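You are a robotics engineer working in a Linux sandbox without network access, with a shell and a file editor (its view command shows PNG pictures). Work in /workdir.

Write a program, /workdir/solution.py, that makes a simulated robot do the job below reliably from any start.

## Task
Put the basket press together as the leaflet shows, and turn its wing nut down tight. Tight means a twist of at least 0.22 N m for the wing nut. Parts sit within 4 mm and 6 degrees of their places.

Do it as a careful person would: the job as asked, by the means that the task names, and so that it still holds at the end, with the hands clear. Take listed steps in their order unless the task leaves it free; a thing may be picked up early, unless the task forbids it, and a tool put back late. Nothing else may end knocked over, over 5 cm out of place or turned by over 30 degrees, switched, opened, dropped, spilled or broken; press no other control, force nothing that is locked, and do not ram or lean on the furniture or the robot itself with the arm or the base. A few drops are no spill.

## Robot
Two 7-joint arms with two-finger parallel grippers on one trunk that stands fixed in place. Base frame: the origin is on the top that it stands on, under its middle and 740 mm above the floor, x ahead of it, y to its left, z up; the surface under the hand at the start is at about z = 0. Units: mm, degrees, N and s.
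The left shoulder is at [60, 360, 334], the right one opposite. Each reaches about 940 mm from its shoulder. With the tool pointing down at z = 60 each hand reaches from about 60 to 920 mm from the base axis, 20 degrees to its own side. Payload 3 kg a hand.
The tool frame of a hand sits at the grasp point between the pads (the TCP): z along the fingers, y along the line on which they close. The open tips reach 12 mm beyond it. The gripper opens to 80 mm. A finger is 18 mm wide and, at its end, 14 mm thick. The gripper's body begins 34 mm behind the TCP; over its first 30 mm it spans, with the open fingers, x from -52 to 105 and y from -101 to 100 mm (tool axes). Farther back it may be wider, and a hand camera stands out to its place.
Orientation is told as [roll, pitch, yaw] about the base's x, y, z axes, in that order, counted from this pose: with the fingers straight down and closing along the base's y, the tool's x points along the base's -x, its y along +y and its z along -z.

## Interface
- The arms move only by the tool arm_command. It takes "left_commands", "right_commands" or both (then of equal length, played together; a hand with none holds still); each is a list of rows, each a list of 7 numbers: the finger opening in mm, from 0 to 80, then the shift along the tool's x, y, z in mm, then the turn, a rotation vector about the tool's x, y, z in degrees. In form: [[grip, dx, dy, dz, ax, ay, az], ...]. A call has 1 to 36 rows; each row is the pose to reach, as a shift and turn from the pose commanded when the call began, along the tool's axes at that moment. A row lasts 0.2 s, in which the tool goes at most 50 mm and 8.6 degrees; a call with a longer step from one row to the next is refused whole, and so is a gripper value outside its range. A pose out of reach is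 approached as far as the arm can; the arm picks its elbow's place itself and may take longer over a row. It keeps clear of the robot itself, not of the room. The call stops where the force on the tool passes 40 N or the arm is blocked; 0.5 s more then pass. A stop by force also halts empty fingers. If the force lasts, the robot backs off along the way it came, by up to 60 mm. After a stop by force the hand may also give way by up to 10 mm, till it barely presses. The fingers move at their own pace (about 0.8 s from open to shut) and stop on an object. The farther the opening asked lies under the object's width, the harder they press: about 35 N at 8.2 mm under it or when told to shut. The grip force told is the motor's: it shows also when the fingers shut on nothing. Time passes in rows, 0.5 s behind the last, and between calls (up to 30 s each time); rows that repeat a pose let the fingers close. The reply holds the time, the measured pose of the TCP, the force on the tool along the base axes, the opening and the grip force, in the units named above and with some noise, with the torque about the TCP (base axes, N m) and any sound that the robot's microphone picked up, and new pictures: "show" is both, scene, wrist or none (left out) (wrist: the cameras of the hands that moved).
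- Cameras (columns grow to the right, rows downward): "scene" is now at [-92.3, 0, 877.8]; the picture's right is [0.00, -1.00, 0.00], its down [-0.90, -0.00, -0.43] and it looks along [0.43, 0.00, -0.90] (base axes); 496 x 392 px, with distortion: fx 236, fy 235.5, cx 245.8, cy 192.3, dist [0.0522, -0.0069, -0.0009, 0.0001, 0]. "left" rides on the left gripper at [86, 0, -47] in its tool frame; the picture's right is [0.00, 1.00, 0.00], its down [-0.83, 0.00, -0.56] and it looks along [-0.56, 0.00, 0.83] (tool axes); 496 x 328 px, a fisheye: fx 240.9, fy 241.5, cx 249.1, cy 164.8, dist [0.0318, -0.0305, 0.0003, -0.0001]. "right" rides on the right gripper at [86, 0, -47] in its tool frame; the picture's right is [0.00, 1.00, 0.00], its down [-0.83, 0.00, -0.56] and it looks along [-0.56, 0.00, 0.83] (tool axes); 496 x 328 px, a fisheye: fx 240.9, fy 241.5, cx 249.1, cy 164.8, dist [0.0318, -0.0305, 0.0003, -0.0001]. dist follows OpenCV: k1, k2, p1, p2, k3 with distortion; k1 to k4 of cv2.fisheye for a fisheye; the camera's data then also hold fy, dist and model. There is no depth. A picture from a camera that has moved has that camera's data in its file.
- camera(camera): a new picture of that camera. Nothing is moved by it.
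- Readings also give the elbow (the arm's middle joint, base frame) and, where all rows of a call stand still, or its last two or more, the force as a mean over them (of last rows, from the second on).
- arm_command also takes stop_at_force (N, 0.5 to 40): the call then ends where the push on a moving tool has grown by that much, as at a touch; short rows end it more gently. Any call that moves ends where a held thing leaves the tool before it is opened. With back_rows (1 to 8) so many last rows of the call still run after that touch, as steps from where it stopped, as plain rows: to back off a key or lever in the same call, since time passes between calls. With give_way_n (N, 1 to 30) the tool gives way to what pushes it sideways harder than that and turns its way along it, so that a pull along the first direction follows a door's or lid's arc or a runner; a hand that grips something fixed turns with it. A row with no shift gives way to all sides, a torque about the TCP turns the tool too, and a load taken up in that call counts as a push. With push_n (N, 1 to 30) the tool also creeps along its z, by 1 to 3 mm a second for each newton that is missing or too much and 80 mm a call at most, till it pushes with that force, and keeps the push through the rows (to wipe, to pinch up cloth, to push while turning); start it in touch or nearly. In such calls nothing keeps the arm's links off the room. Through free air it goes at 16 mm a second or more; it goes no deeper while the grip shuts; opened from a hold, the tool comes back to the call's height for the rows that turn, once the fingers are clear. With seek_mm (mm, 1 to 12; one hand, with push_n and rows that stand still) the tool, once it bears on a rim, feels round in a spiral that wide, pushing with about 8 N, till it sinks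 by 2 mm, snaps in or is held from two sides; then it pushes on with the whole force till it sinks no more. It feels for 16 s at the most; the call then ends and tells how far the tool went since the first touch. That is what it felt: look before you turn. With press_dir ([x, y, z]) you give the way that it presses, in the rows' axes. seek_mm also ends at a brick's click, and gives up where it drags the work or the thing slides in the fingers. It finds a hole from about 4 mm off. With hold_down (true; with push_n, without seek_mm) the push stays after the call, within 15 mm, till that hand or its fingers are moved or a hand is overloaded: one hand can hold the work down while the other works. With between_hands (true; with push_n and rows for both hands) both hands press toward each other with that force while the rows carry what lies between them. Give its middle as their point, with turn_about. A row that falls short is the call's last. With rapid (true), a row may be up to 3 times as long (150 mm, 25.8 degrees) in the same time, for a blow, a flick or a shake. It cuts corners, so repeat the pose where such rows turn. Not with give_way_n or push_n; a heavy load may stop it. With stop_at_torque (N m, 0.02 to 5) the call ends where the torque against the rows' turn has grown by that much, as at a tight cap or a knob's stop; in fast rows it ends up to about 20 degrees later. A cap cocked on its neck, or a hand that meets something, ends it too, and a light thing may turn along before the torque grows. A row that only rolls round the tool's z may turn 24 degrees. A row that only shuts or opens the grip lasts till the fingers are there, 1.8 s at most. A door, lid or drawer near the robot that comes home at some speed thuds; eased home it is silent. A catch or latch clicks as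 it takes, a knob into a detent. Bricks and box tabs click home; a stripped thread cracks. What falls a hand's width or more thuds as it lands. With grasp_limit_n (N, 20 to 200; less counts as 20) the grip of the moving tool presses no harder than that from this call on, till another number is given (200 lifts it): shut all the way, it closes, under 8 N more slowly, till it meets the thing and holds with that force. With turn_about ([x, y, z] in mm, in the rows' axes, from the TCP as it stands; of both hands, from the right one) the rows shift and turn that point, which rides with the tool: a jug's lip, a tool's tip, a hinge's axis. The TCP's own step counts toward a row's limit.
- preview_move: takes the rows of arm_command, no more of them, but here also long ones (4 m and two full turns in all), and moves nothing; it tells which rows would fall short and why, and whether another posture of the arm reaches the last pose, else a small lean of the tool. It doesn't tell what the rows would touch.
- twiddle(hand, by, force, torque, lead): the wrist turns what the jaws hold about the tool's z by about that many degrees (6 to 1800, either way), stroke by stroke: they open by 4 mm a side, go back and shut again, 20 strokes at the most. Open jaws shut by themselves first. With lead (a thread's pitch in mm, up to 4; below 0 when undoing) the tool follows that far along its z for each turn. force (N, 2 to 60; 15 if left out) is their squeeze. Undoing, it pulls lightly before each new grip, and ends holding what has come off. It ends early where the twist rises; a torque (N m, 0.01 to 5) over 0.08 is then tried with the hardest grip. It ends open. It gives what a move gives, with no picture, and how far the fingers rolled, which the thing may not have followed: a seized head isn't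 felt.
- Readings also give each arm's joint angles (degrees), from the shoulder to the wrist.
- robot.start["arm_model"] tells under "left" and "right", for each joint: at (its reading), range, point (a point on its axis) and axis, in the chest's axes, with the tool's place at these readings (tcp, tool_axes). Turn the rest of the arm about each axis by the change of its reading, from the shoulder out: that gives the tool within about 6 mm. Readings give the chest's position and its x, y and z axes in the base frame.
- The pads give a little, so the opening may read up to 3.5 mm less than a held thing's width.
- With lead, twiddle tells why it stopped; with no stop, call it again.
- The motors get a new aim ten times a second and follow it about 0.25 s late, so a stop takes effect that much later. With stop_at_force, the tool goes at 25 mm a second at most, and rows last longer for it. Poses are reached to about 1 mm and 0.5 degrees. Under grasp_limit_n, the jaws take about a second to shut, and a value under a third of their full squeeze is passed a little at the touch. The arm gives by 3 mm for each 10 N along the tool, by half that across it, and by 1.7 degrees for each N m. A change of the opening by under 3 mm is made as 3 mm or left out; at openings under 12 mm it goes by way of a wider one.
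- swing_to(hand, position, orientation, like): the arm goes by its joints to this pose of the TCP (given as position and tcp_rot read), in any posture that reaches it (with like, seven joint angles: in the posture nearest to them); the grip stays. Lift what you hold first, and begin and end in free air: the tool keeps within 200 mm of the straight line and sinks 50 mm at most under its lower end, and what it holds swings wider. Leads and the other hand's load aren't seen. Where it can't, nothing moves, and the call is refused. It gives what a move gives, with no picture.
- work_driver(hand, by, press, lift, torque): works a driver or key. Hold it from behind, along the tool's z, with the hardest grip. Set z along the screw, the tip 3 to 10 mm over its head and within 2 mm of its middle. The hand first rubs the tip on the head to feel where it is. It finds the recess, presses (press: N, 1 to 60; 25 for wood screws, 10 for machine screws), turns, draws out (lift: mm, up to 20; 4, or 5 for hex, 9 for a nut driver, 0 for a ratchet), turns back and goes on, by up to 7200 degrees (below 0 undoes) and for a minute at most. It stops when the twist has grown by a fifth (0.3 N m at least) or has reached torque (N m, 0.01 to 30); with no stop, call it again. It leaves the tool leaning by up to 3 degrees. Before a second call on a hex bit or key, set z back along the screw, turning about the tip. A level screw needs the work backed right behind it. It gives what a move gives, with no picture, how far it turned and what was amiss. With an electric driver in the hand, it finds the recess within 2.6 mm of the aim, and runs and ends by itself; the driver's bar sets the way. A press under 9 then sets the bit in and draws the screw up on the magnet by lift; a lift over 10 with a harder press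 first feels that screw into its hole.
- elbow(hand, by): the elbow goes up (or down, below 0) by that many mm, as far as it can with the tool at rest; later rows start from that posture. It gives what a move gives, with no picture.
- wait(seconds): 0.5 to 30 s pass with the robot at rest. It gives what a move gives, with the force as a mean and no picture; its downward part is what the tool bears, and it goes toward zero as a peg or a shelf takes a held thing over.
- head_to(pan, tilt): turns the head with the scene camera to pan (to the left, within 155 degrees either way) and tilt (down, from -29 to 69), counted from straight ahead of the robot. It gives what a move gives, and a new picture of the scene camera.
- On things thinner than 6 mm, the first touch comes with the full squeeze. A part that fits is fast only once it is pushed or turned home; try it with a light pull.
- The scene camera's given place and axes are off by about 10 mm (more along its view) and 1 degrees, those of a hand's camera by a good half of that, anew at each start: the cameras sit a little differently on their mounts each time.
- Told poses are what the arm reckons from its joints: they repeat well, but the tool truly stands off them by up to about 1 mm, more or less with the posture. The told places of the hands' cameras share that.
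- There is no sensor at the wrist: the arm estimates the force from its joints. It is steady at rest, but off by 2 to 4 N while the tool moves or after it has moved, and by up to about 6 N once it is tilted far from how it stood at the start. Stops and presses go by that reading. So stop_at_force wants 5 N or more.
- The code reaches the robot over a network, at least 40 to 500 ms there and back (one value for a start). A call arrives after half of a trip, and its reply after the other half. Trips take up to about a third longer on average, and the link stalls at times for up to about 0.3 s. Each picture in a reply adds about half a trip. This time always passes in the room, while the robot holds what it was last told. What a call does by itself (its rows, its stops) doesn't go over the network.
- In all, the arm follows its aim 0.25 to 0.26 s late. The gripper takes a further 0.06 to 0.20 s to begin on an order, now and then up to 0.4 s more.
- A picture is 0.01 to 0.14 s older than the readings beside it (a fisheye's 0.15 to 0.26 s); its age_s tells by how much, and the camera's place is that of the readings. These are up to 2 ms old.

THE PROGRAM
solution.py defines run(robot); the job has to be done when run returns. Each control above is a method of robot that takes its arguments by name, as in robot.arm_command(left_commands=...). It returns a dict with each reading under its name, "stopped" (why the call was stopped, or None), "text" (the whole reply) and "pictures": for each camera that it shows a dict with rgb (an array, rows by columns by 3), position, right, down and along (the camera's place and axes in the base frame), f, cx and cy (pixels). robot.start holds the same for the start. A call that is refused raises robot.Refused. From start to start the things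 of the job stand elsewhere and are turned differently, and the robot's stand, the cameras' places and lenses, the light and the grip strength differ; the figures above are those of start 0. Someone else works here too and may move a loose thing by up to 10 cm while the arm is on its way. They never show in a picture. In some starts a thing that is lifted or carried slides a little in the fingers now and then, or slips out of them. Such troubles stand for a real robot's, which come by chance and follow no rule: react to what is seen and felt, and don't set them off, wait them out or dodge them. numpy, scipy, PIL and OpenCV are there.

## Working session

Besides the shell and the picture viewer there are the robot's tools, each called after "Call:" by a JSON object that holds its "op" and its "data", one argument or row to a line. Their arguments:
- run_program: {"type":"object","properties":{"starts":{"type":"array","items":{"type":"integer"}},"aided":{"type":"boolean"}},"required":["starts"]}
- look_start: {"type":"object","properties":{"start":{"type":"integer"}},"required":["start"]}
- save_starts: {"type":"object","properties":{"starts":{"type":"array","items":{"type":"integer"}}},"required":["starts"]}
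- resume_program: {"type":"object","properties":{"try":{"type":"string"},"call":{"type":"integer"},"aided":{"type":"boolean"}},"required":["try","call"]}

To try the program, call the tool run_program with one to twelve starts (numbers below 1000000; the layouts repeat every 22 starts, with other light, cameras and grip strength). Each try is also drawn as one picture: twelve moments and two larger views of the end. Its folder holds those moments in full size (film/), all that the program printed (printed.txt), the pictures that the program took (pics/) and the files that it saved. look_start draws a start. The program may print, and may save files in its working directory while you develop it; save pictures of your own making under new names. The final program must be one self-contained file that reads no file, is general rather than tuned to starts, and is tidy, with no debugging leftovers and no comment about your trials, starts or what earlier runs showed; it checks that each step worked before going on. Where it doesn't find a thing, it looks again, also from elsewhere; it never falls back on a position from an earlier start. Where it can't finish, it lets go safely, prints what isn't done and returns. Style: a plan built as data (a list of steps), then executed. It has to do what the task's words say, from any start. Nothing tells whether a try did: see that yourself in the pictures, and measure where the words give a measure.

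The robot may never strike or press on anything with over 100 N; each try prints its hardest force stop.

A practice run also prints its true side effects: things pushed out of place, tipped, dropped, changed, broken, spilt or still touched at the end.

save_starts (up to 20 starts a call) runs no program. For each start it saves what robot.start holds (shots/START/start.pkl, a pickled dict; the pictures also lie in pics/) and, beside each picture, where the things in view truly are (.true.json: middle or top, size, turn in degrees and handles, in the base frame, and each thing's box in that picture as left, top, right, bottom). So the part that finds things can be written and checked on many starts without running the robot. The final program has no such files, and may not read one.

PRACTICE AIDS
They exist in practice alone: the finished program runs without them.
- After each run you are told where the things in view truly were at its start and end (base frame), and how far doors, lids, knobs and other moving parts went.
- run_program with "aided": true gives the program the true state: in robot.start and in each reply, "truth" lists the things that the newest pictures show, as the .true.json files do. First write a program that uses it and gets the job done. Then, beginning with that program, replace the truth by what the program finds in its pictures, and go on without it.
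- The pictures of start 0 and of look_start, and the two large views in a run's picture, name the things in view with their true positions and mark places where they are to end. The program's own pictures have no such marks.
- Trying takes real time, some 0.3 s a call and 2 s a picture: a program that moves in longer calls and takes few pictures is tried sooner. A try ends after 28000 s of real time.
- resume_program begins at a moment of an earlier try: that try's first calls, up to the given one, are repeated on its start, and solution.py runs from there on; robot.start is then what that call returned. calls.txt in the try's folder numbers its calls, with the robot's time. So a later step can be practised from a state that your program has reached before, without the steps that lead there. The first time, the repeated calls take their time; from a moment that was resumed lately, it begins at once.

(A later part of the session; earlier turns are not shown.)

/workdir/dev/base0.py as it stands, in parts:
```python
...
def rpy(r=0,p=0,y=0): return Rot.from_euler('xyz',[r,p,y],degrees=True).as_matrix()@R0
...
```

View /tmp/m1.png

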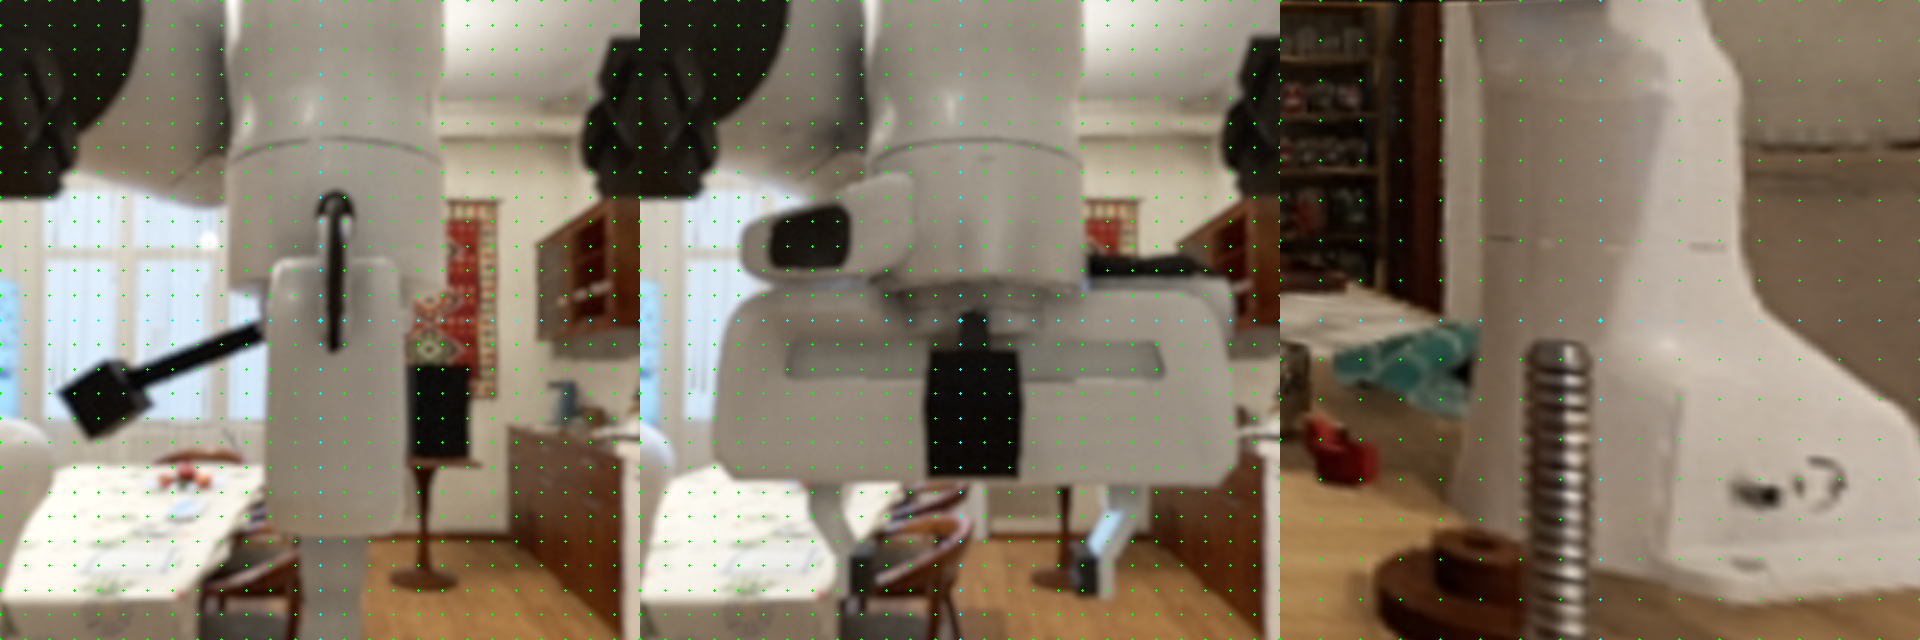

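View /tmp/m2.png

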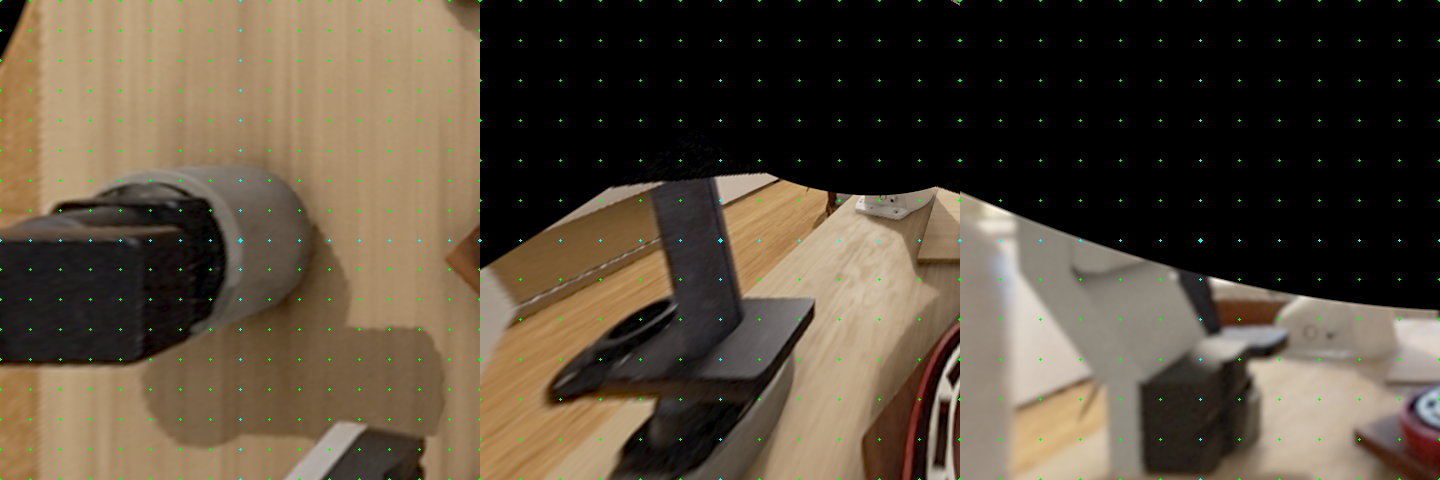

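```bash
cd /workdir; cat > /tmp/c.py <<'E'
import sys,pickle,numpy as np; sys.path.insert(0,'dev')
from base0 import rpy
np.set_printoptions(precision=4,suppress=True,linewidth=150)
for h in ('left','right'):
    A=[]
    for s in range(26):
        d=pickle.load(open(f'shots/{s}/start.pkl','rb'));p=d['pictures'][h];R=rpy(*d[h+'_tcp_rot'])
        g=p['rgb'].max(2);yy,xx=np.mgrid[:328,:496];r=np.hypot(xx-p['cx'],yy-p['cy'])
        edge=max(k for k in range(200,300) if g[(r>=k)&(r<k+1)].size and g[(r>=k)&(r<k+1)].mean()>25)
        A.append(np.r_[R.T@(p['position']-d[h+'_position']),R.T@p['along'],p['f'],edge/p['f']])
    print(np.mean(A,0),np.std(A,0))
E
python3 /tmp/c.py
cat > src/00_head.py <<'E'
"""Puts the basket press together as its leaflet shows and turns the wing nut down tight.

Things are found by matching the edges of their shapes in the cameras' pictures. For each part a grasp is
planned that suits both the place where it lies and its seat. The job itself is the list PLAN at the end.
Units: mm, degrees, N, N m. A pose is a 4 x 4 matrix, in the base frame unless said otherwise.
"""
import math
from collections import namedtuple

import cv2
import numpy as np
from scipy.spatial.transform import Rotation


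class Trouble(Exception):
    """A step did not work as planned."""


# ---------------------------------------------------------------- poses

def frame(position=(0, 0, 0), axes=np.eye(3)):
    pose = np.eye(4)
    pose[:3, :3], pose[:3, 3] = axes, position
    return pose


def shift(x=0.0, y=0.0, z=0.0):
    return frame((x, y, z))


def turn(x=0.0, y=0.0, z=0.0):
    return frame(axes=Rotation.from_rotvec([x, y, z], degrees=True).as_matrix())


def step_of(six):
    """The pose, or poses, made of a shift and a rotation vector."""
    six = np.asarray(six, float)
    pose = np.zeros(six.shape[:-1] + (4, 4))
    pose[..., :3, :3] = Rotation.from_rotvec(six[..., 3:], degrees=True).as_matrix()
    pose[..., :3, 3], pose[..., 3, 3] = six[..., :3], 1.0
    return pose


def six_of(pose):
    return np.r_[pose[:3, 3], Rotation.from_matrix(pose[:3, :3]).as_rotvec(degrees=True)]


def inverse(pose):
    return frame(-pose[:3, 3] @ pose[:3, :3], pose[:3, :3].T)


def placed(pose, points):
    """Points given in a pose (or in each of many poses), seen from outside."""
    return np.asarray(points, float) @ np.swapaxes(pose[..., :3, :3], -1, -2) + pose[..., None, :3, 3]


def norm(vectors):
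    return np.linalg.norm(vectors, axis=-1)


def unit(vectors):
    return vectors / (norm(vectors)[..., None] + 1e-12)


def angle_between(a, b):
    return math.degrees(math.acos(np.clip(np.dot(a, b), -1, 1)))


def tilt_of(pose):
    return angle_between(pose[:3, 2], (0, 0, 1))


FINGERS_DOWN = turn(y=180)


def tool_pose(position, orientation):
    return frame(position, Rotation.from_euler("xyz", orientation, degrees=True).as_matrix()) @ FINGERS_DOWN


def orientation_of(pose):
    return Rotation.from_matrix((pose @ FINGERS_DOWN)[:3, :3]).as_euler("xyz", degrees=True)
E
cat > src/10_shapes.py <<'E'
# ---------------------------------------------------------------- shapes

def circle(radius, z):
    """Edge samples of a circle about the z axis: rows of a point and its tangent."""
    a = np.linspace(0, 2 * np.pi, int(np.clip(1.6 * radius, 14, 56)), endpoint=False)
    return np.c_[radius * np.cos(a), radius * np.sin(a), np.full_like(a, z), -np.sin(a), np.cos(a), 0 * a]


def line(start, end, count=None):
    start, way = np.asarray(start, float), np.subtract(end, start, dtype=float)
    count = count or int(np.clip(norm(way) / 3.5, 2, 20))
    return np.c_[start + np.outer((np.arange(count) + 1) / (count + 1), way), np.tile(unit(way), (count, 1))]


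def loop(corners):
    return np.vstack([line(a, b) for a, b in zip(corners, np.roll(corners, -1, axis=0))])


class Tube:
    """A cylinder about the z axis, with a bore if its inner radius is above zero."""

    def __init__(self, inner, outer, low, high):
        self.inner, self.outer, self.low, self.high = inner, outer, low, high
        self.edges = np.vstack([circle(r, z) for r in (inner, outer) if r for z in (low, high)])

    def distance(self, points):
        r = np.hypot(points[..., 0], points[..., 1])
        across = np.maximum(r - self.outer, self.inner - r) if self.inner else r - self.outer
        along = np.maximum(points[..., 2] - self.high, self.low - points[..., 2])
        return np.where((across > 0) & (along > 0), np.hypot(across, along), np.maximum(across, along))

    def contour(self, eye):
        """The two lines along which a look from the eye grazes the wall."""
        far = math.hypot(eye[0], eye[1])
        if far <= self.outer:
            return []
        middle, half = math.atan2(eye[1], eye[0]), math.acos(self.outer / far)
        feet = [(self.outer * math.cos(a), self.outer * math.sin(a)) for a in (middle - half, middle + half)]
        return [line((*foot, self.low), (*foot, self.high)) for foot in feet]


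class Prism:
    """A convex polygon in the x-z plane, drawn out along y."""

    def __init__(self, polygon, y_from, y_to):
        ends = [np.array([(x, y, z) for x, z in polygon], float) for y in (y_from, y_to)]
        self.edges = np.vstack([loop(ends[0]), loop(ends[1])] + [line(a, b) for a, b in zip(*ends)])
        sides = unit(np.cross(np.roll(ends[0], -1, axis=0) - ends[0], (0, 1, 0)))
        sides *= np.sign(((ends[0] - ends[0].mean(0)) * sides).sum(1))[:, None]
        self.normals = np.vstack([sides, (0, -1, 0), (0, 1, 0)])
        self.offsets = np.r_[(sides * ends[0]).sum(1), -y_from, y_to]

    def distance(self, points):
        heights = self.normals @ points.reshape(-1, 3).T - self.offsets[:, None]
        return heights.max(0).reshape(points.shape[:-1])

    def contour(self, eye):
        return []


def box(x_from, x_to, y_from, y_to, low, high):
    return Prism([(x_from, low), (x_to, low), (x_to, high), (x_from, high)], y_from, y_to)


class Shape:
    """Solids, and the edges that they show in a picture."""

    def __init__(self, solids, edges=None):
        self.solids = solids
        self.surface = np.vstack([solid.edges[:, :3] for solid in solids])
        self.edges = np.vstack(edges or [solid.edges for solid in solids])
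        self.radius = norm(self.surface).max() + 2

    def distance(self, points):
        return np.minimum.reduce([solid.distance(points) for solid in self.solids])

    def outline(self, eye):
        return np.vstack([self.edges] + [edge for solid in self.solids for edge in solid.contour(eye)])


def distance_to(things, points, limit=60.0):
    """How far each point is from the nearest of some (shape, pose) pairs, up to a limit."""
    flat = points.reshape(-1, 3)
    nearest = np.full(len(flat), limit)
    for shape, pose in things:
        way = flat - pose[:3, 3]
        near = np.einsum("ij,ij->i", way, way) < (shape.radius + limit) ** 2
        if near.any():
            nearest[near] = np.minimum(nearest[near], shape.distance(way[near] @ pose[:3, :3]))
    return nearest.reshape(points.shape[:-1])


# The press has its origin on the table under the spindle; every loose part has it in its middle.
FLOOR_Z, RING_Z, SPINDLE_TOP, SLOT_RADIUS = 24.0, 45.5, 154.0, 47.0
SLOTS = [turn(z=45 * k) @ shift(y=SLOT_RADIUS) for k in range(8)]
SLOT_MOUTH = [(-14.7, -5.1, 43.4), (14.7, -5.1, 43.4), (14.7, 5.1, 43.4), (-14.7, 5.1, 43.4)]
PLANK_TOP = [(-94.5, -84.5, 18), (94.5, -84.5, 18), (94.5, 84.5, 18), (-94.5, 84.5, 18)]
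PRESS = Shape(
    [box(-94.5, 94.5, -84.5, 84.5, 0, 18), Tube(71.6, 76.8, 18, 43.5), Tube(38.3, 58.1, 18, RING_Z),
     Tube(0, 4.8, FLOOR_Z, SPINDLE_TOP)],
    [loop(PLANK_TOP), circle(71.6, 43.5), circle(76.8, 43.5), circle(38.3, RING_Z), circle(58.1, RING_Z),
     circle(3.4, SPINDLE_TOP)] + [loop(placed(slot, SLOT_MOUTH)) for slot in SLOTS])
PRESS.solids[2].high = 43.4
PLATE = Shape([Tube(0, 36, -15, -1.5), Tube(0, 16, -1.5, 15)],
              [circle(36, -15), circle(36, -1.5), circle(16, -1.5), circle(16, 15), circle(5.7, 15)])
BLOCK = Shape([Tube(0, 19, -35, 35)], [circle(r, z) for r in (8.5, 19) for z in (-35, 35)])
COLLAR = Shape([Tube(0, 16, -5, 5)], [circle(r, z) for r in (6.5, 16) for z in (-5, 5)])
HOOP = Shape([Tube(43, 59, 4, 7), Tube(55, 59, -7, 4)], [circle(43, 7), circle(59, 7), circle(59, -7)])
STAVE = Shape([box(-14, 14, -4.5, 4.5, -42.5, 42.5)])
WING = [(11, -9.5), (29, -4.5), (29, 13.5), (21, 13.5), (11, 6)]
NUT = Shape([Tube(4.8, 12, -13.5, 6.5), Prism(WING, -4, 4), Prism([(-x, z) for x, z in WING], -4, 4)])
BOARD = Shape([box(-145, 145, -120, 120, 0, 10)])
LEAFLET = Shape([Prism([(-96, 0), (96, 0), (45, 265)], -210, 210)],
                [loop([(-96, -210, 0), (-96, 210, 0), (45, 210, 265), (45, -210, 265)])])
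E
cat > src/20_body.py <<'E'
# ---------------------------------------------------------------- the robot's body

# The left arm is the mirror image of the right one. Joints and links are given for the right arm stretched
# upward, from its shoulder: a joint as its axis (1 is y, 2 is z) and its offset from the joint before it.
SHOULDER = np.array([60.0, -360.0, 334.0])
JOINTS = [(2, (0, 0, 0)), (1, (0, 0, 0)), (2, (0, 0, 316)), (1, (82.5, 0, 0)), (2, (-82.5, 0, 384)),
          (1, (0, 0, 0)), (2, (-88, 0, 207))]
JOINT_RANGE = np.array([(-164, 164), (-99, 99), (-164, 164), (6, 174), (-164, 164), (-33, 179), (-209, 119)])
MIRROR = {"right": np.eye(4), "left": np.diag([1.0, -1, 1, 1])}
OTHER = {"left": "right", "right": "left"}
# Balls that cover the arm: link, middle in that link's frame, radius. The last link's frame is the tool's.
BALLS = np.array(
    [(0, 0, -72, 0, 57), (0, 0, -25, -30, 60), (1, 0, 72, 0, 57), (1, 0, 25, 50, 60), (1, 0, 0, 120, 60),
     (1, 0, 0, 170, 60), (2, 0, 0, -100, 60), (2, 15, 10, -55, 55), (2, 82, 58, 0, 55), (3, 0, -58, 0, 55),
     (3, 0, 0, 0, 55), (3, -70, -10, 55, 55), (3, -82, 0, 100, 58), (4, 0, 0, -220, 58), (4, 0, 45, -175, 48),
     (4, 0, 80, -125, 36), (4, 0, 90, -70, 36), (4, 0, 75, 0, 54), (5, 0, 0, 0, 50), (5, -85, 0, 15, 48),
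     (5, -85, 0, -35, 50), (6, 0, 0, -140, 48), (6, 38, -50, -128, 28), (6, -38, 0, -60, 26),
     (6, 55, 0, -82, 14), (6, 93, 0, -60, 20), (6, 0, -42, -12, 26), (6, 0, 42, -12, 26), (6, 0, 0, -10, 24)]
    + [(6, 0, y, z, 34) for y in (-75, -25, 25, 75) for z in (-58, -90)], float)
BALL_LINK, BALL_RADIUS = BALLS[:, 0].astype(int), BALLS[:, 4]
COLUMN = Shape([Tube(0, 72, 0, 40), Tube(0, 58, 40, 334), box(-160, 0, -95, 95, 0, 100)])
MAST = Shape([Tube(0, 70, 0, 150), Tube(0, 35, 150, 900)])
TRUNK = [(COLUMN, shift(60, -360)), (COLUMN, shift(60, 360)), (MAST, np.eye(4))]
CAMERA_MOUNT = frame((86.5, 0, -47.3), np.array([(0, 1, 0), (-0.8274, 0, -0.5616), (-0.5616, 0, 0.8274)]).T)


def spin(axis, degrees):
    """Rotation matrices about y (axis 1) or z (axis 2), for an array of angles."""
    a = np.radians(degrees)
    i, j = (2, 0) if axis == 1 else (0, 1)
    out = np.zeros(np.shape(a) + (3, 3))
    out[..., axis, axis] = 1
    out[..., i, i] = out[..., j, j] = np.cos(a)
    out[..., j, i], out[..., i, j] = np.sin(a), -np.sin(a)
    return out


def link_poses(hand, postures):
    """The poses of the seven links, for each row of joint angles."""
    pose, links = frame(SHOULDER), []
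    for (axis, offset), angles in zip(JOINTS, np.atleast_2d(postures).T):
        joint = np.tile(frame(offset), (len(angles), 1, 1))
        joint[:, :3, :3] = spin(axis, angles)
        pose = pose @ joint
        links.append(pose)
    return MIRROR[hand] @ np.stack(links, axis=1) @ MIRROR[hand]


def arm_balls(hand, postures):
    links = link_poses(hand, postures)[:, BALL_LINK]
    return np.einsum("pbij,bj->pbi", links[..., :3, :3], BALLS[:, 1:4] @ MIRROR[hand][:3, :3]) + links[..., :3, 3]


def postures_for(hand, pose):
    """All postures that give the tool this pose, with the last joint taken in small steps."""
    pose = MIRROR[hand] @ pose @ MIRROR[hand]
    q7 = np.tile(np.arange(*JOINT_RANGE[6], 2.0), 2)
    branch = np.repeat([1, -1], len(q7) // 2)
    link6 = pose[:3, :3] @ spin(2, -q7)
    wrist = pose[:3, 3] - link6 @ JOINTS[6][1] - SHOULDER
    upper, fore = np.add(JOINTS[2][1], JOINTS[3][1]), np.array(JOINTS[4][1])
    straight = angle_between(unit(upper), unit(fore))
    with np.errstate(invalid="ignore"):
        bend = (norm(wrist) ** 2 - upper @ upper - fore @ fore) / (2 * norm(upper) * norm(fore))
        q4 = straight + np.degrees(np.arccos(bend))
        in4, in6 = spin(1, -q4) @ upper + fore, np.einsum("pij,pi->pj", link6, wrist)
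        q6 = np.degrees(branch * np.arccos(in4[:, 2] / np.hypot(in6[:, 0], in6[:, 2]))
                        - np.arctan2(in6[:, 0], in6[:, 2]))
    in5 = np.einsum("pij,pj->pi", spin(1, q6), in6)
    q5 = np.degrees(np.arctan2(0, in4[:, 0]) - np.arctan2(in5[:, 1], in5[:, 0]))
    link3 = link6 @ spin(1, -q6) @ spin(2, -q5) @ spin(1, -q4)
    q1 = np.degrees(np.arctan2(link3[:, 1, 2], link3[:, 0, 2]))
    q2 = np.degrees(np.arccos(np.clip(link3[:, 2, 2], -1, 1)))
    q3 = np.degrees(np.arctan2(link3[:, 2, 1], -link3[:, 2, 0]))
    found = np.r_[np.c_[q1, q2, q3, q4, q5, q6, q7], np.c_[q1 + 180, -q2, q3 + 180, q4, q5, q6, q7]]
    found[:, :6] = (found[:, :6] + 180) % 360 - 180
    return found[((found > JOINT_RANGE[:, 0]) & (found < JOINT_RANGE[:, 1])).all(1)]


def grid(xs, ys, zs):
    return np.stack(np.meshgrid(xs, ys, zs), axis=-1).reshape(-1, 3).astype(float)


HAND_BODY = np.vstack(
    [grid(np.linspace(-18, 18, 7), np.linspace(-100, 100, 33), [-34]),
     grid([-22, 22], np.linspace(-102, 102, 27), [-44]), grid([-28, 28], np.linspace(-102, 102, 15), [-62, -90]),
     grid([-52, -44, -36, -28], np.linspace(-17, 17, 5), [-42]), grid([-52], [-17, 0, 17], [-60, -78]),
     placed(CAMERA_MOUNT, grid([-13, 0, 13], [-13, 0, 13], [0, -13, -27])),
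     line((25, 0, -88), (85, 0, -64), 10)[:, :3]])


def finger_points(opening):
    half = np.vstack([grid([-9, 0, 9], [0, 7, 14], [-5, 4, 12]), grid([-10, 0, 10], [10, 23], [-17]),
                      grid([-10, 0, 10], [14, 26], [-28])]) + (0, opening / 2, 0)
    return np.vstack([half, half * (1, -1, 1)])


def fingers(opening):
    """The fingers as the hand's camera sees them; the edges are those of the black pads."""
    solids, edges = [], []
    for side in (-1, 1):
        def y(depth):
            return side * (opening / 2 + depth)
        solids += [box(-9, 9, *sorted((y(0), y(15))), -5.5, 11.5), box(-10, 10, *sorted((y(8), y(27))), -34, -5.5)]
        edges += [line((8.75, y(9.5), -4), (8.75, y(9.5), 10.5), 12), line((8.75, y(1), 10.8), (8.75, y(9), 10.8), 8),
                  line((-8.75, y(1), -4.2), (-8.75, y(7), -4.2), 6)]
    return Shape(solids, edges)
E
cat > dev/build.sh <<'E'
#!/bin/bash
# build.sh [extra files]: joins src/*.py (and extras) into solution.py; always refreshes dev/lib.py
cd /workdir
python3 - "$@" <<'P'
import glob,sys
t='\n\n\n'.join(open(f).read().strip('\n') for f in sorted(glob.glob('src/*.py')))+'\n'
open('dev/lib.py','w').write(t)
open('solution.py','w').write(t+''.join('\n\n'+open(f).read() for f in sys.argv[1:]))
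P
E
chmod +x dev/build.sh; dev/build.sh; cat > /tmp/c.py <<'E'
import sys,pickle,time; sys.path.insert(0,'dev')
from lib import *
np.set_printoptions(precision=2,suppress=True,linewidth=150)
for f in ('004','005'):
  for s in pickle.load(open(f'runs/{f}_start0/shots.pkl','rb'))[-9::2]:
    h=s['cam'];r=s['read'];q=np.array(r[h+'_joint angles']);T=tool_pose(r[h+'_position'],r[h+'_tcp_rot'])
    t=time.time();Q=postures_for(h,T);t=time.time()-t
    print(h,six_of(inverse(T)@link_poses(h,q)[0,6]),len(Q),abs(Q-q).max(1).min().round(1),abs(link_poses(h,Q)[:,6]-T).max().round(5),round(t*1e3,1))
E
python3 /tmp/c.py
```

```text
[ 85.94    -0.0789 -46.9193  -0.5623   0.0001   0.8269 240.9      1.1112] [0.8712 0.4158 0.6302 0.0007 0.0009 0.0005 0.     0.0019]
[ 85.907    0.1537 -47.4251  -0.5623   0.0001   0.8269 240.9      1.1127] [0.9396 1.0594 0.2842 0.0008 0.0011 0.0005 0.     0.0018]
right [ 0.37  0.19  0.19 -0.02  0.06 -0.03] 41 10.9 0.0 1.2
right [ 0.05 -0.11 -0.43  0.07  0.07  0.04] 98 1.3 0.0 0.6
right [ 0.17 -0.13 -0.37  0.03  0.04  0.1 ] 58 2.0 0.0 0.5Traceback (most recent call last):
  File "/tmp/c.py", line 8, in <module>
    print(h,six_of(inverse(T)@link_poses(h,q)[0,6]),len(Q),abs(Q-q).max(1).min().round(1),abs(link_poses(h,Q)[:,6]-T).max().round(5),round(t*1e3,1))
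                                                           ~~~~~~~~~~~~~~~~~~~^^
    return umr_minimum(a, axis, None, out, keepdims, initial, where)
ValueError: zero-size array to reduction operation minimum which has no identity
```

```bash
cd /workdir; sed -i 's/np.arange(\*JOINT_RANGE\[6\], 2.0)/np.arange(*JOINT_RANGE[6], 1.5)/' src/20_body.py
cat > src/30_vision.py <<'E'
# ---------------------------------------------------------------- seeing

SIGHT_STEPS = np.r_[1, 2, 3.5, np.arange(5, 60, 2.5), np.arange(60, 200, 5.0)]


def sample(image, pixels, method=cv2.INTER_LINEAR):
    """The image's values at a two-dimensional array of pixel positions."""
    return cv2.remap(image, pixels.astype(np.float32), None, method)


class View:
    """A picture, with its lens and the pose of its camera (eye)."""

    def __init__(self, picture, told_mount=None, mount=None, opening=None):
        self.lens, self.rgb, self.opening = picture, picture["rgb"], opening
        axes = Rotation.from_matrix(np.c_[picture["right"], picture["down"], picture["along"]]).as_matrix()
        self.eye, self.own = frame(picture["position"], axes), []
        if mount is not None:
            self.tool = self.eye @ inverse(told_mount)
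            self.eye, self.own = self.tool @ mount, [(fingers(opening), self.tool)]
        self.smooth = cv2.GaussianBlur(self.rgb.astype(np.float32), (0, 0), 0.7)
        rows, columns = np.indices(self.rgb.shape[:2])
        self.valid = np.hypot(columns - picture["cx"], rows - picture["cy"]) < 1.08 * picture["f"]
        self.valid[:3] = self.valid[-3:] = self.valid[:, :3] = self.valid[:, -3:] = False
        # Edge strength (0 to 1) and twice the edge's direction, as a vector for each pixel.
        level = np.log(self.smooth + 25)
        gx, gy = (cv2.Scharr(level, cv2.CV_32F, *order) / 32 for order in ((1, 0), (0, 1)))
        field = np.dstack([(gx * gx - gy * gy).sum(2), 2 * (gx * gy).sum(2)])
        self.field = field * (self.valid / ((gx * gx + gy * gy).sum(2) + 0.04 ** 2))[..., None]

    def project(self, points, eye=None):
        eye = self.eye if eye is None else eye
        local = (points - eye[:3, 3]) @ eye[:3, :3]
        off_axis, k = np.hypot(local[..., 0], local[..., 1]) + 1e-9, self.lens["dist"]
        if self.lens["model"] == "fisheye":
            t = np.arctan2(off_axis, local[..., 2]).clip(max=1.5)
            bend = np.polyval([k[3], k[2], k[1], k[0], 1], t * t)
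        else:
            t = (off_axis / local[..., 2].clip(min=1)).clip(max=2)
            bend = np.polyval([k[4], k[1], k[0], 1], t * t)
        scale = (t * bend / off_axis)[..., None] * (self.lens["f"], self.lens["fy"])
        return local[..., :2] * scale + (self.lens["cx"], self.lens["cy"])

    def shows(self, points):
        u, v = np.rint(self.project(points)).astype(int).T
        return self.valid[v.clip(0, self.valid.shape[0] - 1), u.clip(0, self.valid.shape[1] - 1)]

    def hidden(self, points, things):
        way = self.eye[:3, 3] - points
        steps = np.minimum(SIGHT_STEPS, norm(way)[:, None])
        sight = points[:, None] + unit(way)[:, None] * steps[..., None]
        return distance_to(things, sight, 1.0).min(1) < -0.15

    def edges_of(self, shape, pose, others=()):
        """The shape's edge samples that this view shows, and how many it would show with nothing in the way."""
        edges = shape.outline(placed(inverse(pose), [self.eye[:3, 3]])[0])
        edges = edges[~self.hidden(placed(pose, edges[:, :3]), [(shape, pose)])]
        points = placed(pose, edges[:, :3])
        blockers = [thing for thing in list(others) + self.own if thing[0] is not shape or thing[1] is not pose]
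        return edges[self.shows(points) & ~self.hidden(points, blockers)], len(edges)

    def draw(self, edges, poses):
        """Where edge samples fall in the picture, and their normals there."""
        pixels = self.project(placed(poses, edges[:, :3]))
        along = unit(self.project(placed(poses, edges[:, :3] + 0.2 * edges[:, 3:])) - pixels)
        return pixels, along[..., ::-1] * (-1, 1)

    def support(self, edges, poses, blur=0.0):
        """For each pose, how well the picture shows an edge of the right direction at each sample, summed."""
        pixels, normals = self.draw(edges, poses)
        seen = sample(cv2.GaussianBlur(self.field, (0, 0), blur) if blur else self.field, pixels)
        nx, ny = normals[..., 0], normals[..., 1]
        return (seen[..., 0] * (nx * nx - ny * ny) + seen[..., 1] * 2 * nx * ny).sum(1)

    def match(self, edges, pose, reach):
        """Pairs edge samples with the picture's edges: the points, the edges' pixels, normals and weights."""
        pixels, normals = self.draw(edges, pose)
        offsets = np.arange(-reach - 1, reach + 1.01, 0.25)
        across = sample(self.smooth, pixels[:, None] + normals[:, None] * offsets[:, None], cv2.INTER_CUBIC)
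        slope = norm(across[:, 4:] - across[:, :-4]) / (across.mean((1, 2)) + 25)[:, None]
        before, here, after, offsets = slope[:, :-2], slope[:, 1:-1], slope[:, 2:], offsets[3:-3]
        strength = here ** 2 / (here ** 2 + 0.06 ** 2) * ((here >= before) & (here > after))
        best = np.arange(len(edges)), (strength * np.sqrt(here) * np.exp(-(offsets / reach) ** 2)).argmax(1)
        fine = (after - before)[best] / (2 * (2 * here - before - after)[best] + 1e-6)
        found = pixels + normals * (offsets[best[1]] + 0.25 * fine.clip(-1, 1))[:, None]
        return edges[:, :3], found, normals, strength[best]

    def misfit(self, match, pose, eye=None):
        points, found, normals, _ = match
        return ((self.project(placed(pose, points), eye) - found) * normals).sum(1)


def least_misfit(misfit, weights, values, spread, tolerance):
    """Robust Gauss-Newton steps on values that are expected within spread of zero."""
    for _ in range(3):
        errors = misfit(values)
        slopes = np.stack([misfit(values + 0.01 * step) - errors for step in np.eye(len(values))], axis=1) / 0.01
        weighted = slopes.T * (weights / (1 + (errors / tolerance) ** 2))
        values = values - np.linalg.solve(weighted @ slopes + np.diag(spread ** -2.0),
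                                          weighted @ errors + values / spread ** 2)
    return values


def sightings(shape, pose, views, others):
    """The views that show the shape with the edges that they show, and the count to measure support by."""
    seen = [(view, *view.edges_of(shape, pose, others)) for view in views]
    count = max(sum(len(edges) for _, edges, _ in seen), 0.4 * max(whole for _, _, whole in seen))
    return [(view, edges) for view, edges, _ in seen if len(edges)], count


def likeness(shape, pose, views, others=()):
    """Near 1 where the views show the shape at this pose, near 0 where they don't."""
    seen, count = sightings(shape, pose, views, others)
    return float(sum(view.support(edges, pose[None])[0] for view, edges in seen) / count)


def track(shape, guess, spread, views, others=(), rounds=4):
    """The shape's pose and likeness, within about spread (shift and turn, in its own axes) of a guess."""
    spread, six, random = np.asarray(spread, float), np.zeros(6), np.random.default_rng(0)
    for k in range(rounds):
        seen, _ = sightings(shape, guess @ step_of(six), views, others)
        trials = six + np.r_[np.zeros((1, 6)), random.normal(size=(400, 6))] * spread * 0.6 ** k
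        support = sum(view.support(edges[::1 + len(edges) // 150], guess @ step_of(trials), 2.0 * 0.6 ** k)
                      for view, edges in seen)
        six = trials[np.argmax(support - 0.1 * ((trials / spread) ** 2).sum(1))]
    seen, _ = sightings(shape, guess @ step_of(six), views, others)
    for reach in (4, 3, 2, 1.5) if seen else ():
        matches = [(view, view.match(edges, guess @ step_of(six), reach)) for view, edges in seen]

        def misfit(values):
            pose = guess @ step_of(values)
            return np.concatenate([view.misfit(match, pose) for view, match in matches])
        six = least_misfit(misfit, np.concatenate([match[3] for _, match in matches]), six, spread, reach / 3)
    pose = guess @ step_of(six)
    return pose, likeness(shape, pose, views, others)


class Chart:
    """A view's edge field as a camera at the same place would have it when looking straight down."""

    SIZE, FOCUS = 900, 250.0

    def __init__(self, view):
        self.view, self.eye = view, view.eye[:3, 3]
        slopes = (np.indices((self.SIZE, self.SIZE)) - self.SIZE / 2) / self.FOCUS
        pixels = view.project(self.eye + 300 * np.dstack([slopes[0], slopes[1], -np.ones_like(slopes[0])]))
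        field = sample(cv2.GaussianBlur(view.field, (0, 0), 1.0), pixels).view(np.complex64)[..., 0]
        normal = np.sqrt(field)
        gx, gy = ((step[..., 0] * normal.real + step[..., 1] * normal.imag) for step in np.gradient(pixels, axis=(0, 1)))
        self.field = ((gx + 1j * gy) ** 2 / (gx * gx + gy * gy + 1e-12) * abs(field)).astype(np.complex64)
        self.field[[0, -1]] = self.field[:, [0, -1]] = 0

    def support(self, shape, rest, xs, ys):
        """The mean support for the shape in a resting pose at each place of a small grid, and this view's weight."""
        edges, whole = self.view.edges_of(shape, shift(xs.mean(), ys.mean()) @ rest)
        if len(edges) < 0.3 * whole:
            return 0.0, 0.0
        weight, edges = len(edges) / whole, edges[::1 + len(edges) // 70]
        points, tangents = placed(rest, edges[:, :3]) - self.eye, edges[:, 3:] @ rest[:3, :3].T
        along = unit(tangents[:, :2] - points[:, :2] * (tangents[:, 2:] / points[:, 2:]))
        i, j = (np.rint((points[:, [k]] + places) * self.FOCUS / -points[:, 2:] + self.SIZE / 2)
                .astype(int).clip(0, self.SIZE - 1) for k, places in enumerate((xs, ys)))
        facing = (-(along[:, 0] - 1j * along[:, 1]) ** 2).astype(np.complex64)
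        return np.tensordot(facing, self.field[i[:, :, None], j[:, None, :]], 1).real / len(edges), weight


def search(shape, rests, area, views, count=8, pitch=3.0):
    """The likeliest poses of a shape that lies in one of the resting poses somewhere in the area."""
    charts, tile, found = [Chart(view) for view in views], 30 * pitch, []
    for x in np.arange(area[0], area[1], tile):
        for y in np.arange(area[2], area[3], tile):
            xs, ys = np.arange(x, min(x + tile, area[1]), pitch), np.arange(y, min(y + tile, area[3]), pitch)
            for rest in rests:
                votes = [chart.support(shape, rest, xs, ys) for chart in charts]
                weight = sum(w for _, w in votes)
                if weight:
                    score = sum(support * w for support, w in votes) / (weight + 0.5)
                    i, j = np.unravel_index(score.argmax(), score.shape)
                    found.append((score[i, j], shift(xs[i], ys[j]) @ rest))
    best = []
    for _, pose in sorted(found, key=lambda item: -item[0]):
        if len(best) < count and sum(norm(pose[:3, 3] - other[:3, 3]) < 25 for other in best) < 2:
            best.append(pose)
    return best


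def fit_mount(mount, views, press=None):
    """The camera's true pose on its hand, from the fingers and, if given, the press in its views."""
    spread = np.array([5, 5, 5, 0.6, 0.6, 0.6, 5, 5, 0.5, 0.05, 0.05, 3])
    values = np.zeros(12)
    for reach in (5, 4, 3, 2, 1.5):
        matches = []
        for view in views:
            view.eye = view.tool @ mount @ step_of(values[:6])
            matches.append((view, view.match(view.own[0][0].edges, view.tool, reach), view.tool))
            if press is not None:
                pose = press @ step_of(values[6:])
                matches.append((view, view.match(view.edges_of(PRESS, pose)[0][::2], pose, reach), None))

        def misfit(trial):
            camera = mount @ step_of(trial[:6])
            return np.concatenate([view.misfit(match, press @ step_of(trial[6:]) if pose is None else pose,
                                               view.tool @ camera) for view, match, pose in matches])
        values = least_misfit(misfit, np.concatenate([m[3] for _, m, _ in matches]), values, spread, reach / 3)
    mount = mount @ step_of(values[:6])
    for view in views:
        view.eye = view.tool @ mount
    return mount


def mount_from_fingers(mount, views):
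    """The camera's pose on its hand, searched for by where the pads stand in its views."""
    steps = np.arange(-15, 15.1, 1.0)
    shifts = step_of(np.c_[grid(steps, steps, steps), np.zeros((len(steps) ** 3, 3))])
    support = sum(view.support(view.own[0][0].edges, view.tool @ shifts, 1.0) for view in views)
    return fit_mount(inverse(shifts[support.argmax()]) @ mount, views)
E
cat > src/40_motion.py <<'E'
# ---------------------------------------------------------------- moving

EASY_POSTURE = np.array([0, -10, 0, 130, 0, 60, -45])
PARKED = np.array([-35, -20, 0, 125, 0, 75, -45])
Thing = namedtuple("Thing", "shape pose")


class Cell:
    """The robot, what it knows of the things round it, and moves that keep clear of them."""

    def __init__(self, robot):
        self.robot, self.reply = robot, robot.start
        self.things, self.held = {}, {}
        self.grip = {hand: 80.0 for hand in OTHER}
        self.told_mount = {hand: inverse(self.tool(hand)) @ View(robot.start["pictures"][hand]).eye for hand in OTHER}
        self.mount = dict(self.told_mount)

    def tool(self, hand):
        return tool_pose(self.reply[hand + "_position"], self.reply[hand + "_tcp_rot"])

    def posture(self, hand):
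        return np.array(self.reply[hand + "_joint angles"], float)

    def opening(self, hand):
        return self.reply[hand + "_gripper_width"]

    def others(self, *names):
        return [thing for name, thing in self.things.items() if name not in names]

    def look(self, hand):
        picture = self.robot.camera(camera=hand)["pictures"][hand]
        return View(picture, self.told_mount[hand], self.mount[hand], self.opening(hand))

    def move(self, hand, pose=None, grip=None, pace=25.0, rest=1, **options):
        """Goes straight to a pose at pace mm a row and rests there for some rows. Tells why it stopped short."""
        self.grip[hand] = self.grip[hand] if grip is None else float(np.clip(grip, 0, 80))
        six = np.zeros(6) if pose is None else six_of(inverse(self.tool(hand)) @ pose)
        count = min(36 - rest, max(1, math.ceil(norm(six[:3]) / pace), math.ceil(norm(six[3:]) / 8)))
        rows = [[self.grip[hand], *(six * min(1, k / count)).tolist()] for k in range(1, count + rest + 1)]
        self.reply = self.robot.arm_command(**{hand + "_commands": rows}, **options)
        return self.reply["stopped"]

    def clearance(self, hand, postures, at_work=False):
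        """For each posture, by how much the arm is clear of all else. At work the hand may come near things."""
        balls = arm_balls(hand, postures)
        outer, inner = BALL_LINK >= 5, BALL_LINK <= 1
        swept = (BALL_LINK >= 2) & ~(at_work & (BALL_LINK == 6) & (BALLS[:, 3] > -100))
        other = arm_balls(OTHER[hand], PARKED if at_work else self.posture(OTHER[hand]))[0]
        room = np.minimum(distance_to(self.others(), balls[:, swept], 110.0), balls[:, swept, 2])
        own = norm(balls[:, outer, None] - balls[:, None, inner]) - BALL_RADIUS[inner]
        gaps = [room - BALL_RADIUS[swept] - 10,
                own.min(2) - BALL_RADIUS[outer] - 10,
                distance_to(TRUNK, balls[:, BALL_LINK >= 2], 110.0) - BALL_RADIUS[BALL_LINK >= 2] - 10,
                (norm(balls[:, :, None] - other) - BALL_RADIUS).min(2) - BALL_RADIUS - 40]
        if hand in self.held and not at_work:
            shape, pose = self.held[hand]
            load = placed(link_poses(hand, postures)[:, 6] @ pose, shape.surface[::4])
            gaps.append(np.minimum(distance_to(self.others() + TRUNK, load), load[..., 2]) - 10)
        return np.hstack(gaps).min(1)

    def choose_posture(self, hand, poses):
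        """The easiest posture for the first of some poses from which the arm can go on to the rest, and its cost."""
        later = cost = None
        for pose in poses[::-1]:
            postures = postures_for(hand, pose)
            to_limit = np.minimum(postures - JOINT_RANGE[:, 0], JOINT_RANGE[:, 1] - postures)
            own = (((postures - EASY_POSTURE) / (90, 70, 60, 90, 70, 90, 150)) ** 2).sum(1)
            own += (2 * np.exp(-to_limit / (10, 10, 10, 3, 10, 10, 15))).sum(1)
            postures, own = postures[own < 12], own[own < 12]
            if not len(postures):
                return None, np.inf
            gap = self.clearance(hand, postures, at_work=True)
            own += np.where(gap < 0, np.inf, 3 * np.exp(-gap.clip(0) / 10))
            if later is not None:
                own = own + (cost + (norm(postures[:, None] - later) / 50) ** 2).min(1)
            later, cost = postures, own
        return later[cost.argmin()], cost.min() / len(poses)

    def route(self, hand, goal):
        """Postures that lead from the present one to the goal with everything clear."""
        start = self.posture(hand)
        allowed = np.minimum(self.clearance(hand, np.array([start, goal])) - 2, 5)

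        def clear(way):
            path = np.vstack([np.linspace(a, b, 2 + int(abs(b - a).max() / 3)) for a, b in zip(way, way[1:])])
            gone = np.r_[0, np.cumsum(norm(np.diff(link_poses(hand, path)[:, 6, :3, 3], axis=0)))]
            needed = np.minimum(allowed[0] + gone / 8, allowed[1] + (gone[-1] - gone) / 8).clip(max=8)
            return (self.clearance(hand, path) >= needed).all()

        def raised(posture, height):
            pose = shift(z=height) @ link_poses(hand, posture)[0, 6]
            postures = np.vstack([postures_for(hand, pose), EASY_POSTURE])
            return postures[norm(postures - posture).argmin()]
        ways, random = [[]], np.random.default_rng(0)
        for height in (60, 120, 200):
            ways += [[raised((start + goal) / 2, height)], [raised(start, height)], [raised(goal, height)],
                     [raised(start, height), raised(goal, height)]]
        ways += [[(start + goal + EASY_POSTURE) / 3 + random.normal(size=7) * 20] for _ in range(60)]
        for between in ways:
            if clear([start, *between, goal]):
                return [*between, goal]
        raise Trouble(f"no clear way for the {hand} arm")

    def travel(self, hand, goal):
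        """Brings the arm to a posture."""
        for posture in self.route(hand, goal):
            start = self.posture(hand)
            hops = math.ceil((abs(posture - start) / (60, 45, 60, 45, 90, 90, 180)).max() - 0.01)
            for like in np.linspace(start, posture, hops + 1)[1:]:
                pose = link_poses(hand, like)[0, 6]
                try:
                    self.reply = self.robot.swing_to(hand=hand, position=pose[:3, 3].tolist(), like=like.tolist(),
                                                     orientation=orientation_of(pose).tolist())
                except self.robot.Refused as refusal:
                    raise Trouble(f"the {hand} arm may not go on: {refusal}")
                if self.reply["stopped"]:
                    raise Trouble(f"the {hand} arm was stopped: {self.reply['stopped']}")

    def go(self, hand, *poses):
        """Brings the tool to the first of some poses, in a posture that suits all of them."""
        posture, cost = self.choose_posture(hand, poses)
        if not np.isfinite(cost):
            raise Trouble(f"the {hand} hand does not reach {poses[0][:3, 3].round()}")
        self.travel(OTHER[hand], PARKED)
        self.travel(hand, posture)


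def viewpoint(target, distance, heading, lean):
    """The tool pose whose camera looks at the target toward a heading, leaning so far from straight down."""
    axes = turn(z=heading) @ turn(y=34 - lean) @ FINGERS_DOWN
    return shift(*target) @ frame(axes=(axes @ CAMERA_MOUNT)[:3, :3]) @ shift(z=-distance) @ inverse(CAMERA_MOUNT)
E
cat > dev/util.py <<'E'
import sys,pickle,time,json,glob; sys.path.insert(0,'/workdir/dev')
from lib import *
np.set_printoptions(precision=2,suppress=True,linewidth=170)
def truth(s):
    seen={}
    for c in ['scene','left','right']:
        for t in json.load(open(f'/workdir/shots/{s}/pics/000_{c}.true.json'))['things']: seen[(t['name'],tuple(t['centre']))]=t
    return list(seen.values())
def overlay(view,things,sc=2,crop=None,others=()):
    im=cv2.resize(view.rgb,None,fx=sc,fy=sc,interpolation=cv2.INTER_CUBIC)
    for sh,p in things:
        e,_=view.edges_of(sh,p,[t for t in list(things)+list(others) if t[1] is not p])
        for u,v in (view.project(placed(p,e[:,:3]))+.5)*sc-.5:
            cv2.circle(im,(int(round(u)),int(round(v))),1 if sc>2 else 0,(0,255,0),-1)
    if crop is not None:
        c=((view.project(np.array([crop[0]]))[0])*sc).astype(int);w=crop[1]
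        im=cv2.copyMakeBorder(im,w,w,w,w,0)[c[1]+w//2:c[1]+w//2+w,c[0]+w//2:c[0]+w//2+w]
    return im[::-1,::-1] if view.own else im
def save(ims,cols,f='/tmp/m1.png'):
    h=max(i.shape[0] for i in ims);w=max(i.shape[1] for i in ims)
    W=np.zeros((h*((len(ims)+cols-1)//cols),w*cols,3),'uint8')
    for k,i in enumerate(ims): W[h*(k//cols):h*(k//cols)+i.shape[0],w*(k%cols):w*(k%cols)+i.shape[1]]=i
    cv2.imwrite(f,W[...,::-1])
E
dev/build.sh; cat > /tmp/c.py <<'E'
import sys; sys.path.insert(0,'/workdir/dev')
from util import *
for s in range(22):
    d=pickle.load(open(f'shots/{s}/start.pkl','rb'));T={t['name']:t for t in truth(s)}
    v=View(d['pictures']['scene']);t=time.time();out=[]
    for name,sh,rests,area,sp in (('basket press',PRESS,[turn(z=a) for a in range(0,180,10)],(120,480,-240,160),[5,5,3,.1,.1,4]),('press leaflet',LEAFLET,[turn(z=a) for a in range(-9,10,3)],(480,720,-240,160),[8,8,8,.5,2,2])):
        r=sorted([track(sh,p,sp,[v]) for p in search(sh,rests,area,[v],3,4.)],key=lambda r:-r[1])
        out.append(f"{(r[0][0][:2,3]-T[name]['centre'][:2]).round()} {six_of(r[0][0])[2:].round()} {T[name]['yaw']} {np.array([x[1] for x in r])}")
    ms=[]
    for h in OTHER:
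        tm=inverse(tool_pose(d[h+'_position'],d[h+'_tcp_rot']))@View(d['pictures'][h]).eye
        w=View(d['pictures'][h],tm,tm,d[h+'_gripper_width']);m=mount_from_fingers(tm,[w]);ms.append(f"{m[:3,3].round(1)} {w.support(w.own[0][0].edges,w.tool[None])[0]/52:.2f}")
    print(s,*out,*ms,round(time.time()-t,1))
E
python3 /tmp/c.py
```

```text
0 [-11.  14.] [ -2.   0.   0. 135.] 134.0 [0.64 0.64 0.36] [ 2. 23.] [-11.   0.   1.   1.] -89.0 [0.84 0.84 0.27] [ 83.4  -5.  -43.1] 0.97 [ 85.4  -0.5 -41.6] 0.98 2.7
1 [ -3. -19.] [ 2. -0.  0.  6.] -174.0 [0.64 0.64 0.55] [-9. -7.] [8. 0. 2. 2.] -89.0 [0.75 0.74 0.74] [ 88.1   0.9 -54.5] 0.85 [ 93.6   5.5 -54.2] 0.94 2.6
2 [22. -1.] [-1. -0.  0. 30.] -151.0 [0.71 0.71 0.62] [21. 12.] [-3.  0. -1.  1.] -90.0 [0.84 0.84 0.84] [ 74.9  -0.3 -42.7] 0.93 [ 85.1  -6.  -40.7] 0.94 2.8
3 [12. -6.] [-2.  0.  0. 86.] -94.0 [0.68 0.6  0.35] [ 4. -8.] [-7.  0.  2. -1.] -90.0 [0.87 0.86 0.29] [ 89.4  -0.4 -57.2] 0.98 [ 87.4   3.9 -43.5] 0.98 2.5
4 [10. 22.] [ 2.  0. -0. 71.] -109.0 [0.67 0.67 0.42] [-5. 29.] [ 5.  0.  3. -2.] -92.0 [0.8 0.8 0.8] [ 85.5   0.  -43.4] 0.96 [ 85.9   6.3 -47.4] 0.96 2.3
5 [-15.  -5.] [  2.  -0.   0. 118.] 118.0 [0.53 0.53 0.36] [-7.  0.] [10.  0.  0.  0.] -90.0 [0.86 0.86 0.85] [ 76.9   2.1 -38.5] 0.97 [ 82.7  -2.9 -48.5] 0.98 2.1
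6 [  7. -10.] [-1. -0. -0. 80.] -101.0 [0.51 0.5  0.49] [ 1. -7.] [-4.  0. -0. -1.] -92.0 [0.86 0.86 0.8 ] [ 91.7   4.  -50.6] 0.99 [ 85.5   0.7 -45.8] 0.98 2.0
7 [-14.  -8.] [ 0. -0.  0. 19.] -160.0 [0.59 0.51 0.49] [-16.  -3.] [-3. -0.  1. -2.] -91.0 [0.85 0.85 0.75] [ 80.7  -2.9 -52.4] 0.83 [ 89.2  -0.4 -55.7] 0.90 2.0
8 [30. 26.] [  5.  -0.   0. 158.] -22.0 [0.57 0.48 0.38] [29. 18.] [15.  0. -0.  1.] -90.0 [0.66 0.66 0.65] [ 89.7  -0.6 -53.6] 0.98 [ 90.5   0.2 -53.7] 0.97 2.4
9 [-6. -2.] [  1.   0.  -0. 172.] 172.0 [0.63 0.55 0.33] [-2. 10.] [-2. -0. -0.  0.] -90.0 [0.86 0.85 0.44] [ 88.8   0.1 -52.7] 0.99 [ 86.6  -1.3 -47.4] 0.97 2.6
10 [20. 18.] [ 4. -0. -0. 95.] -85.0 [0.6  0.6  0.37] [ 3. 15.] [20. -0.  1. -1.] -91.0 [0.84 0.82 0.81] [ 94.1   5.3 -47.5] 0.95 [ 91.4   4.5 -54.4] 0.96 2.3
11 [ 2. -8.] [-1. -0.  0. 83.] -97.0 [0.69 0.6  0.36] [-6. -9.] [-7. -0. -0.  0.] -90.0 [0.73 0.73 0.26] [ 88.6  -4.8 -51.5] 0.96 [ 82.2  -5.3 -46.4] 0.94 2.6
12 [10. 18.] [ 0.  0. -0.  2.] 2.0 [0.67 0.57 0.55] [15.  9.] [ 0.  0. -1. -0.] -90.0 [0.86 0.86 0.86] [ 79.9   1.6 -43. ] 0.95 [ 89.7  -0.8 -53. ] 0.90 2.5
13 [-16.  16.] [-1.  0.  0.  1.] 1.0 [0.65 0.65 0.34] [-13.  10.] [-7.  0.  0.  1.] -90.0 [0.83 0.83 0.33] [ 83.    1.1 -44.1] 0.92 [ 88.6  -1.9 -52.1] 0.97 2.3
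14 [-24.  13.] [  2.   0.   0. 165.] -15.0 [0.71 0.71 0.57] [-24.   0.] [-2. -0.  0. -0.] -90.0 [0.75 0.75 0.31] [ 95.4   0.4 -56.5] 0.84 [ 84.1   1.7 -52.8] 0.95 2.2
15 [-2. -2.] [ 1. -0.  0. 47.] 47.0 [0.61 0.55 0.53] [  5. -13.] [ 2. -0.  2. -0.] -90.0 [0.87 0.86 0.85] [ 83.3  -6.1 -44.1] 0.98 [ 84.3  -3.  -44.6] 0.98 2.3
16 [ 11. -10.] [ 5.  0. -0. 59.] -120.0 [0.74 0.67 0.6 ] [ -4. -13.] [11.  0.  3. -1.] -90.0 [0.92 0.84 0.83] [ 97.9  -2.6 -55. ] 0.93 [ 87.8   4.  -53.3] 0.94 2.4
17 [5. 4.] [ -2.   0.   0. 140.] 140.0 [0.58 0.51 0.34] [18. 16.] [-10.   0.   1.   1.] -91.0 [0.75 0.74 0.67] [ 83.    1.2 -38.6] 0.92 [ 95.   -2.5 -56.9] 0.96 2.3
18 [-10. -11.] [-5.  0.  0. 94.] -85.0 [0.6  0.54 0.36] [-17. -16.] [-16.   0.   3.   0.] -90.0 [0.91 0.9  0.35] [ 90.9   0.5 -52.7] 0.97 [ 82.2  -5.5 -47.2] 0.98 2.4
19 [1. 1.] [ 1.  0. -0. 84.] -96.0 [0.58 0.53 0.49] [-8.  5.] [ 2. -0. -0.  1.] -90.0 [0.71 0.71 0.25] [ 83.8   0.5 -46.4] 0.97 [ 79.5  -7.5 -50.6] 0.94 2.6
20 [-10.  -1.] [ 6. -0. -0. 10.] -170.0 [0.67 0.58 0.36] [-19.   8.] [19.  0.  3. -2.] -91.0 [0.81 0.8  0.8 ] [ 78.1  -4.4 -41.3] 0.90 [ 93.5   2.6 -51.5] 0.96 2.5
21 [ -7. -13.] [ 2. -0. -0. 63.] -118.0 [0.57 0.54 0.53] [-28.  -3.] [19. -0.  3.  1.] -90.0 [0.85 0.81 0.8 ] [ 80.3  -0.9 -42.8] 0.92 [ 79.7  -0.9 -37.9] 0.97 2.4
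```

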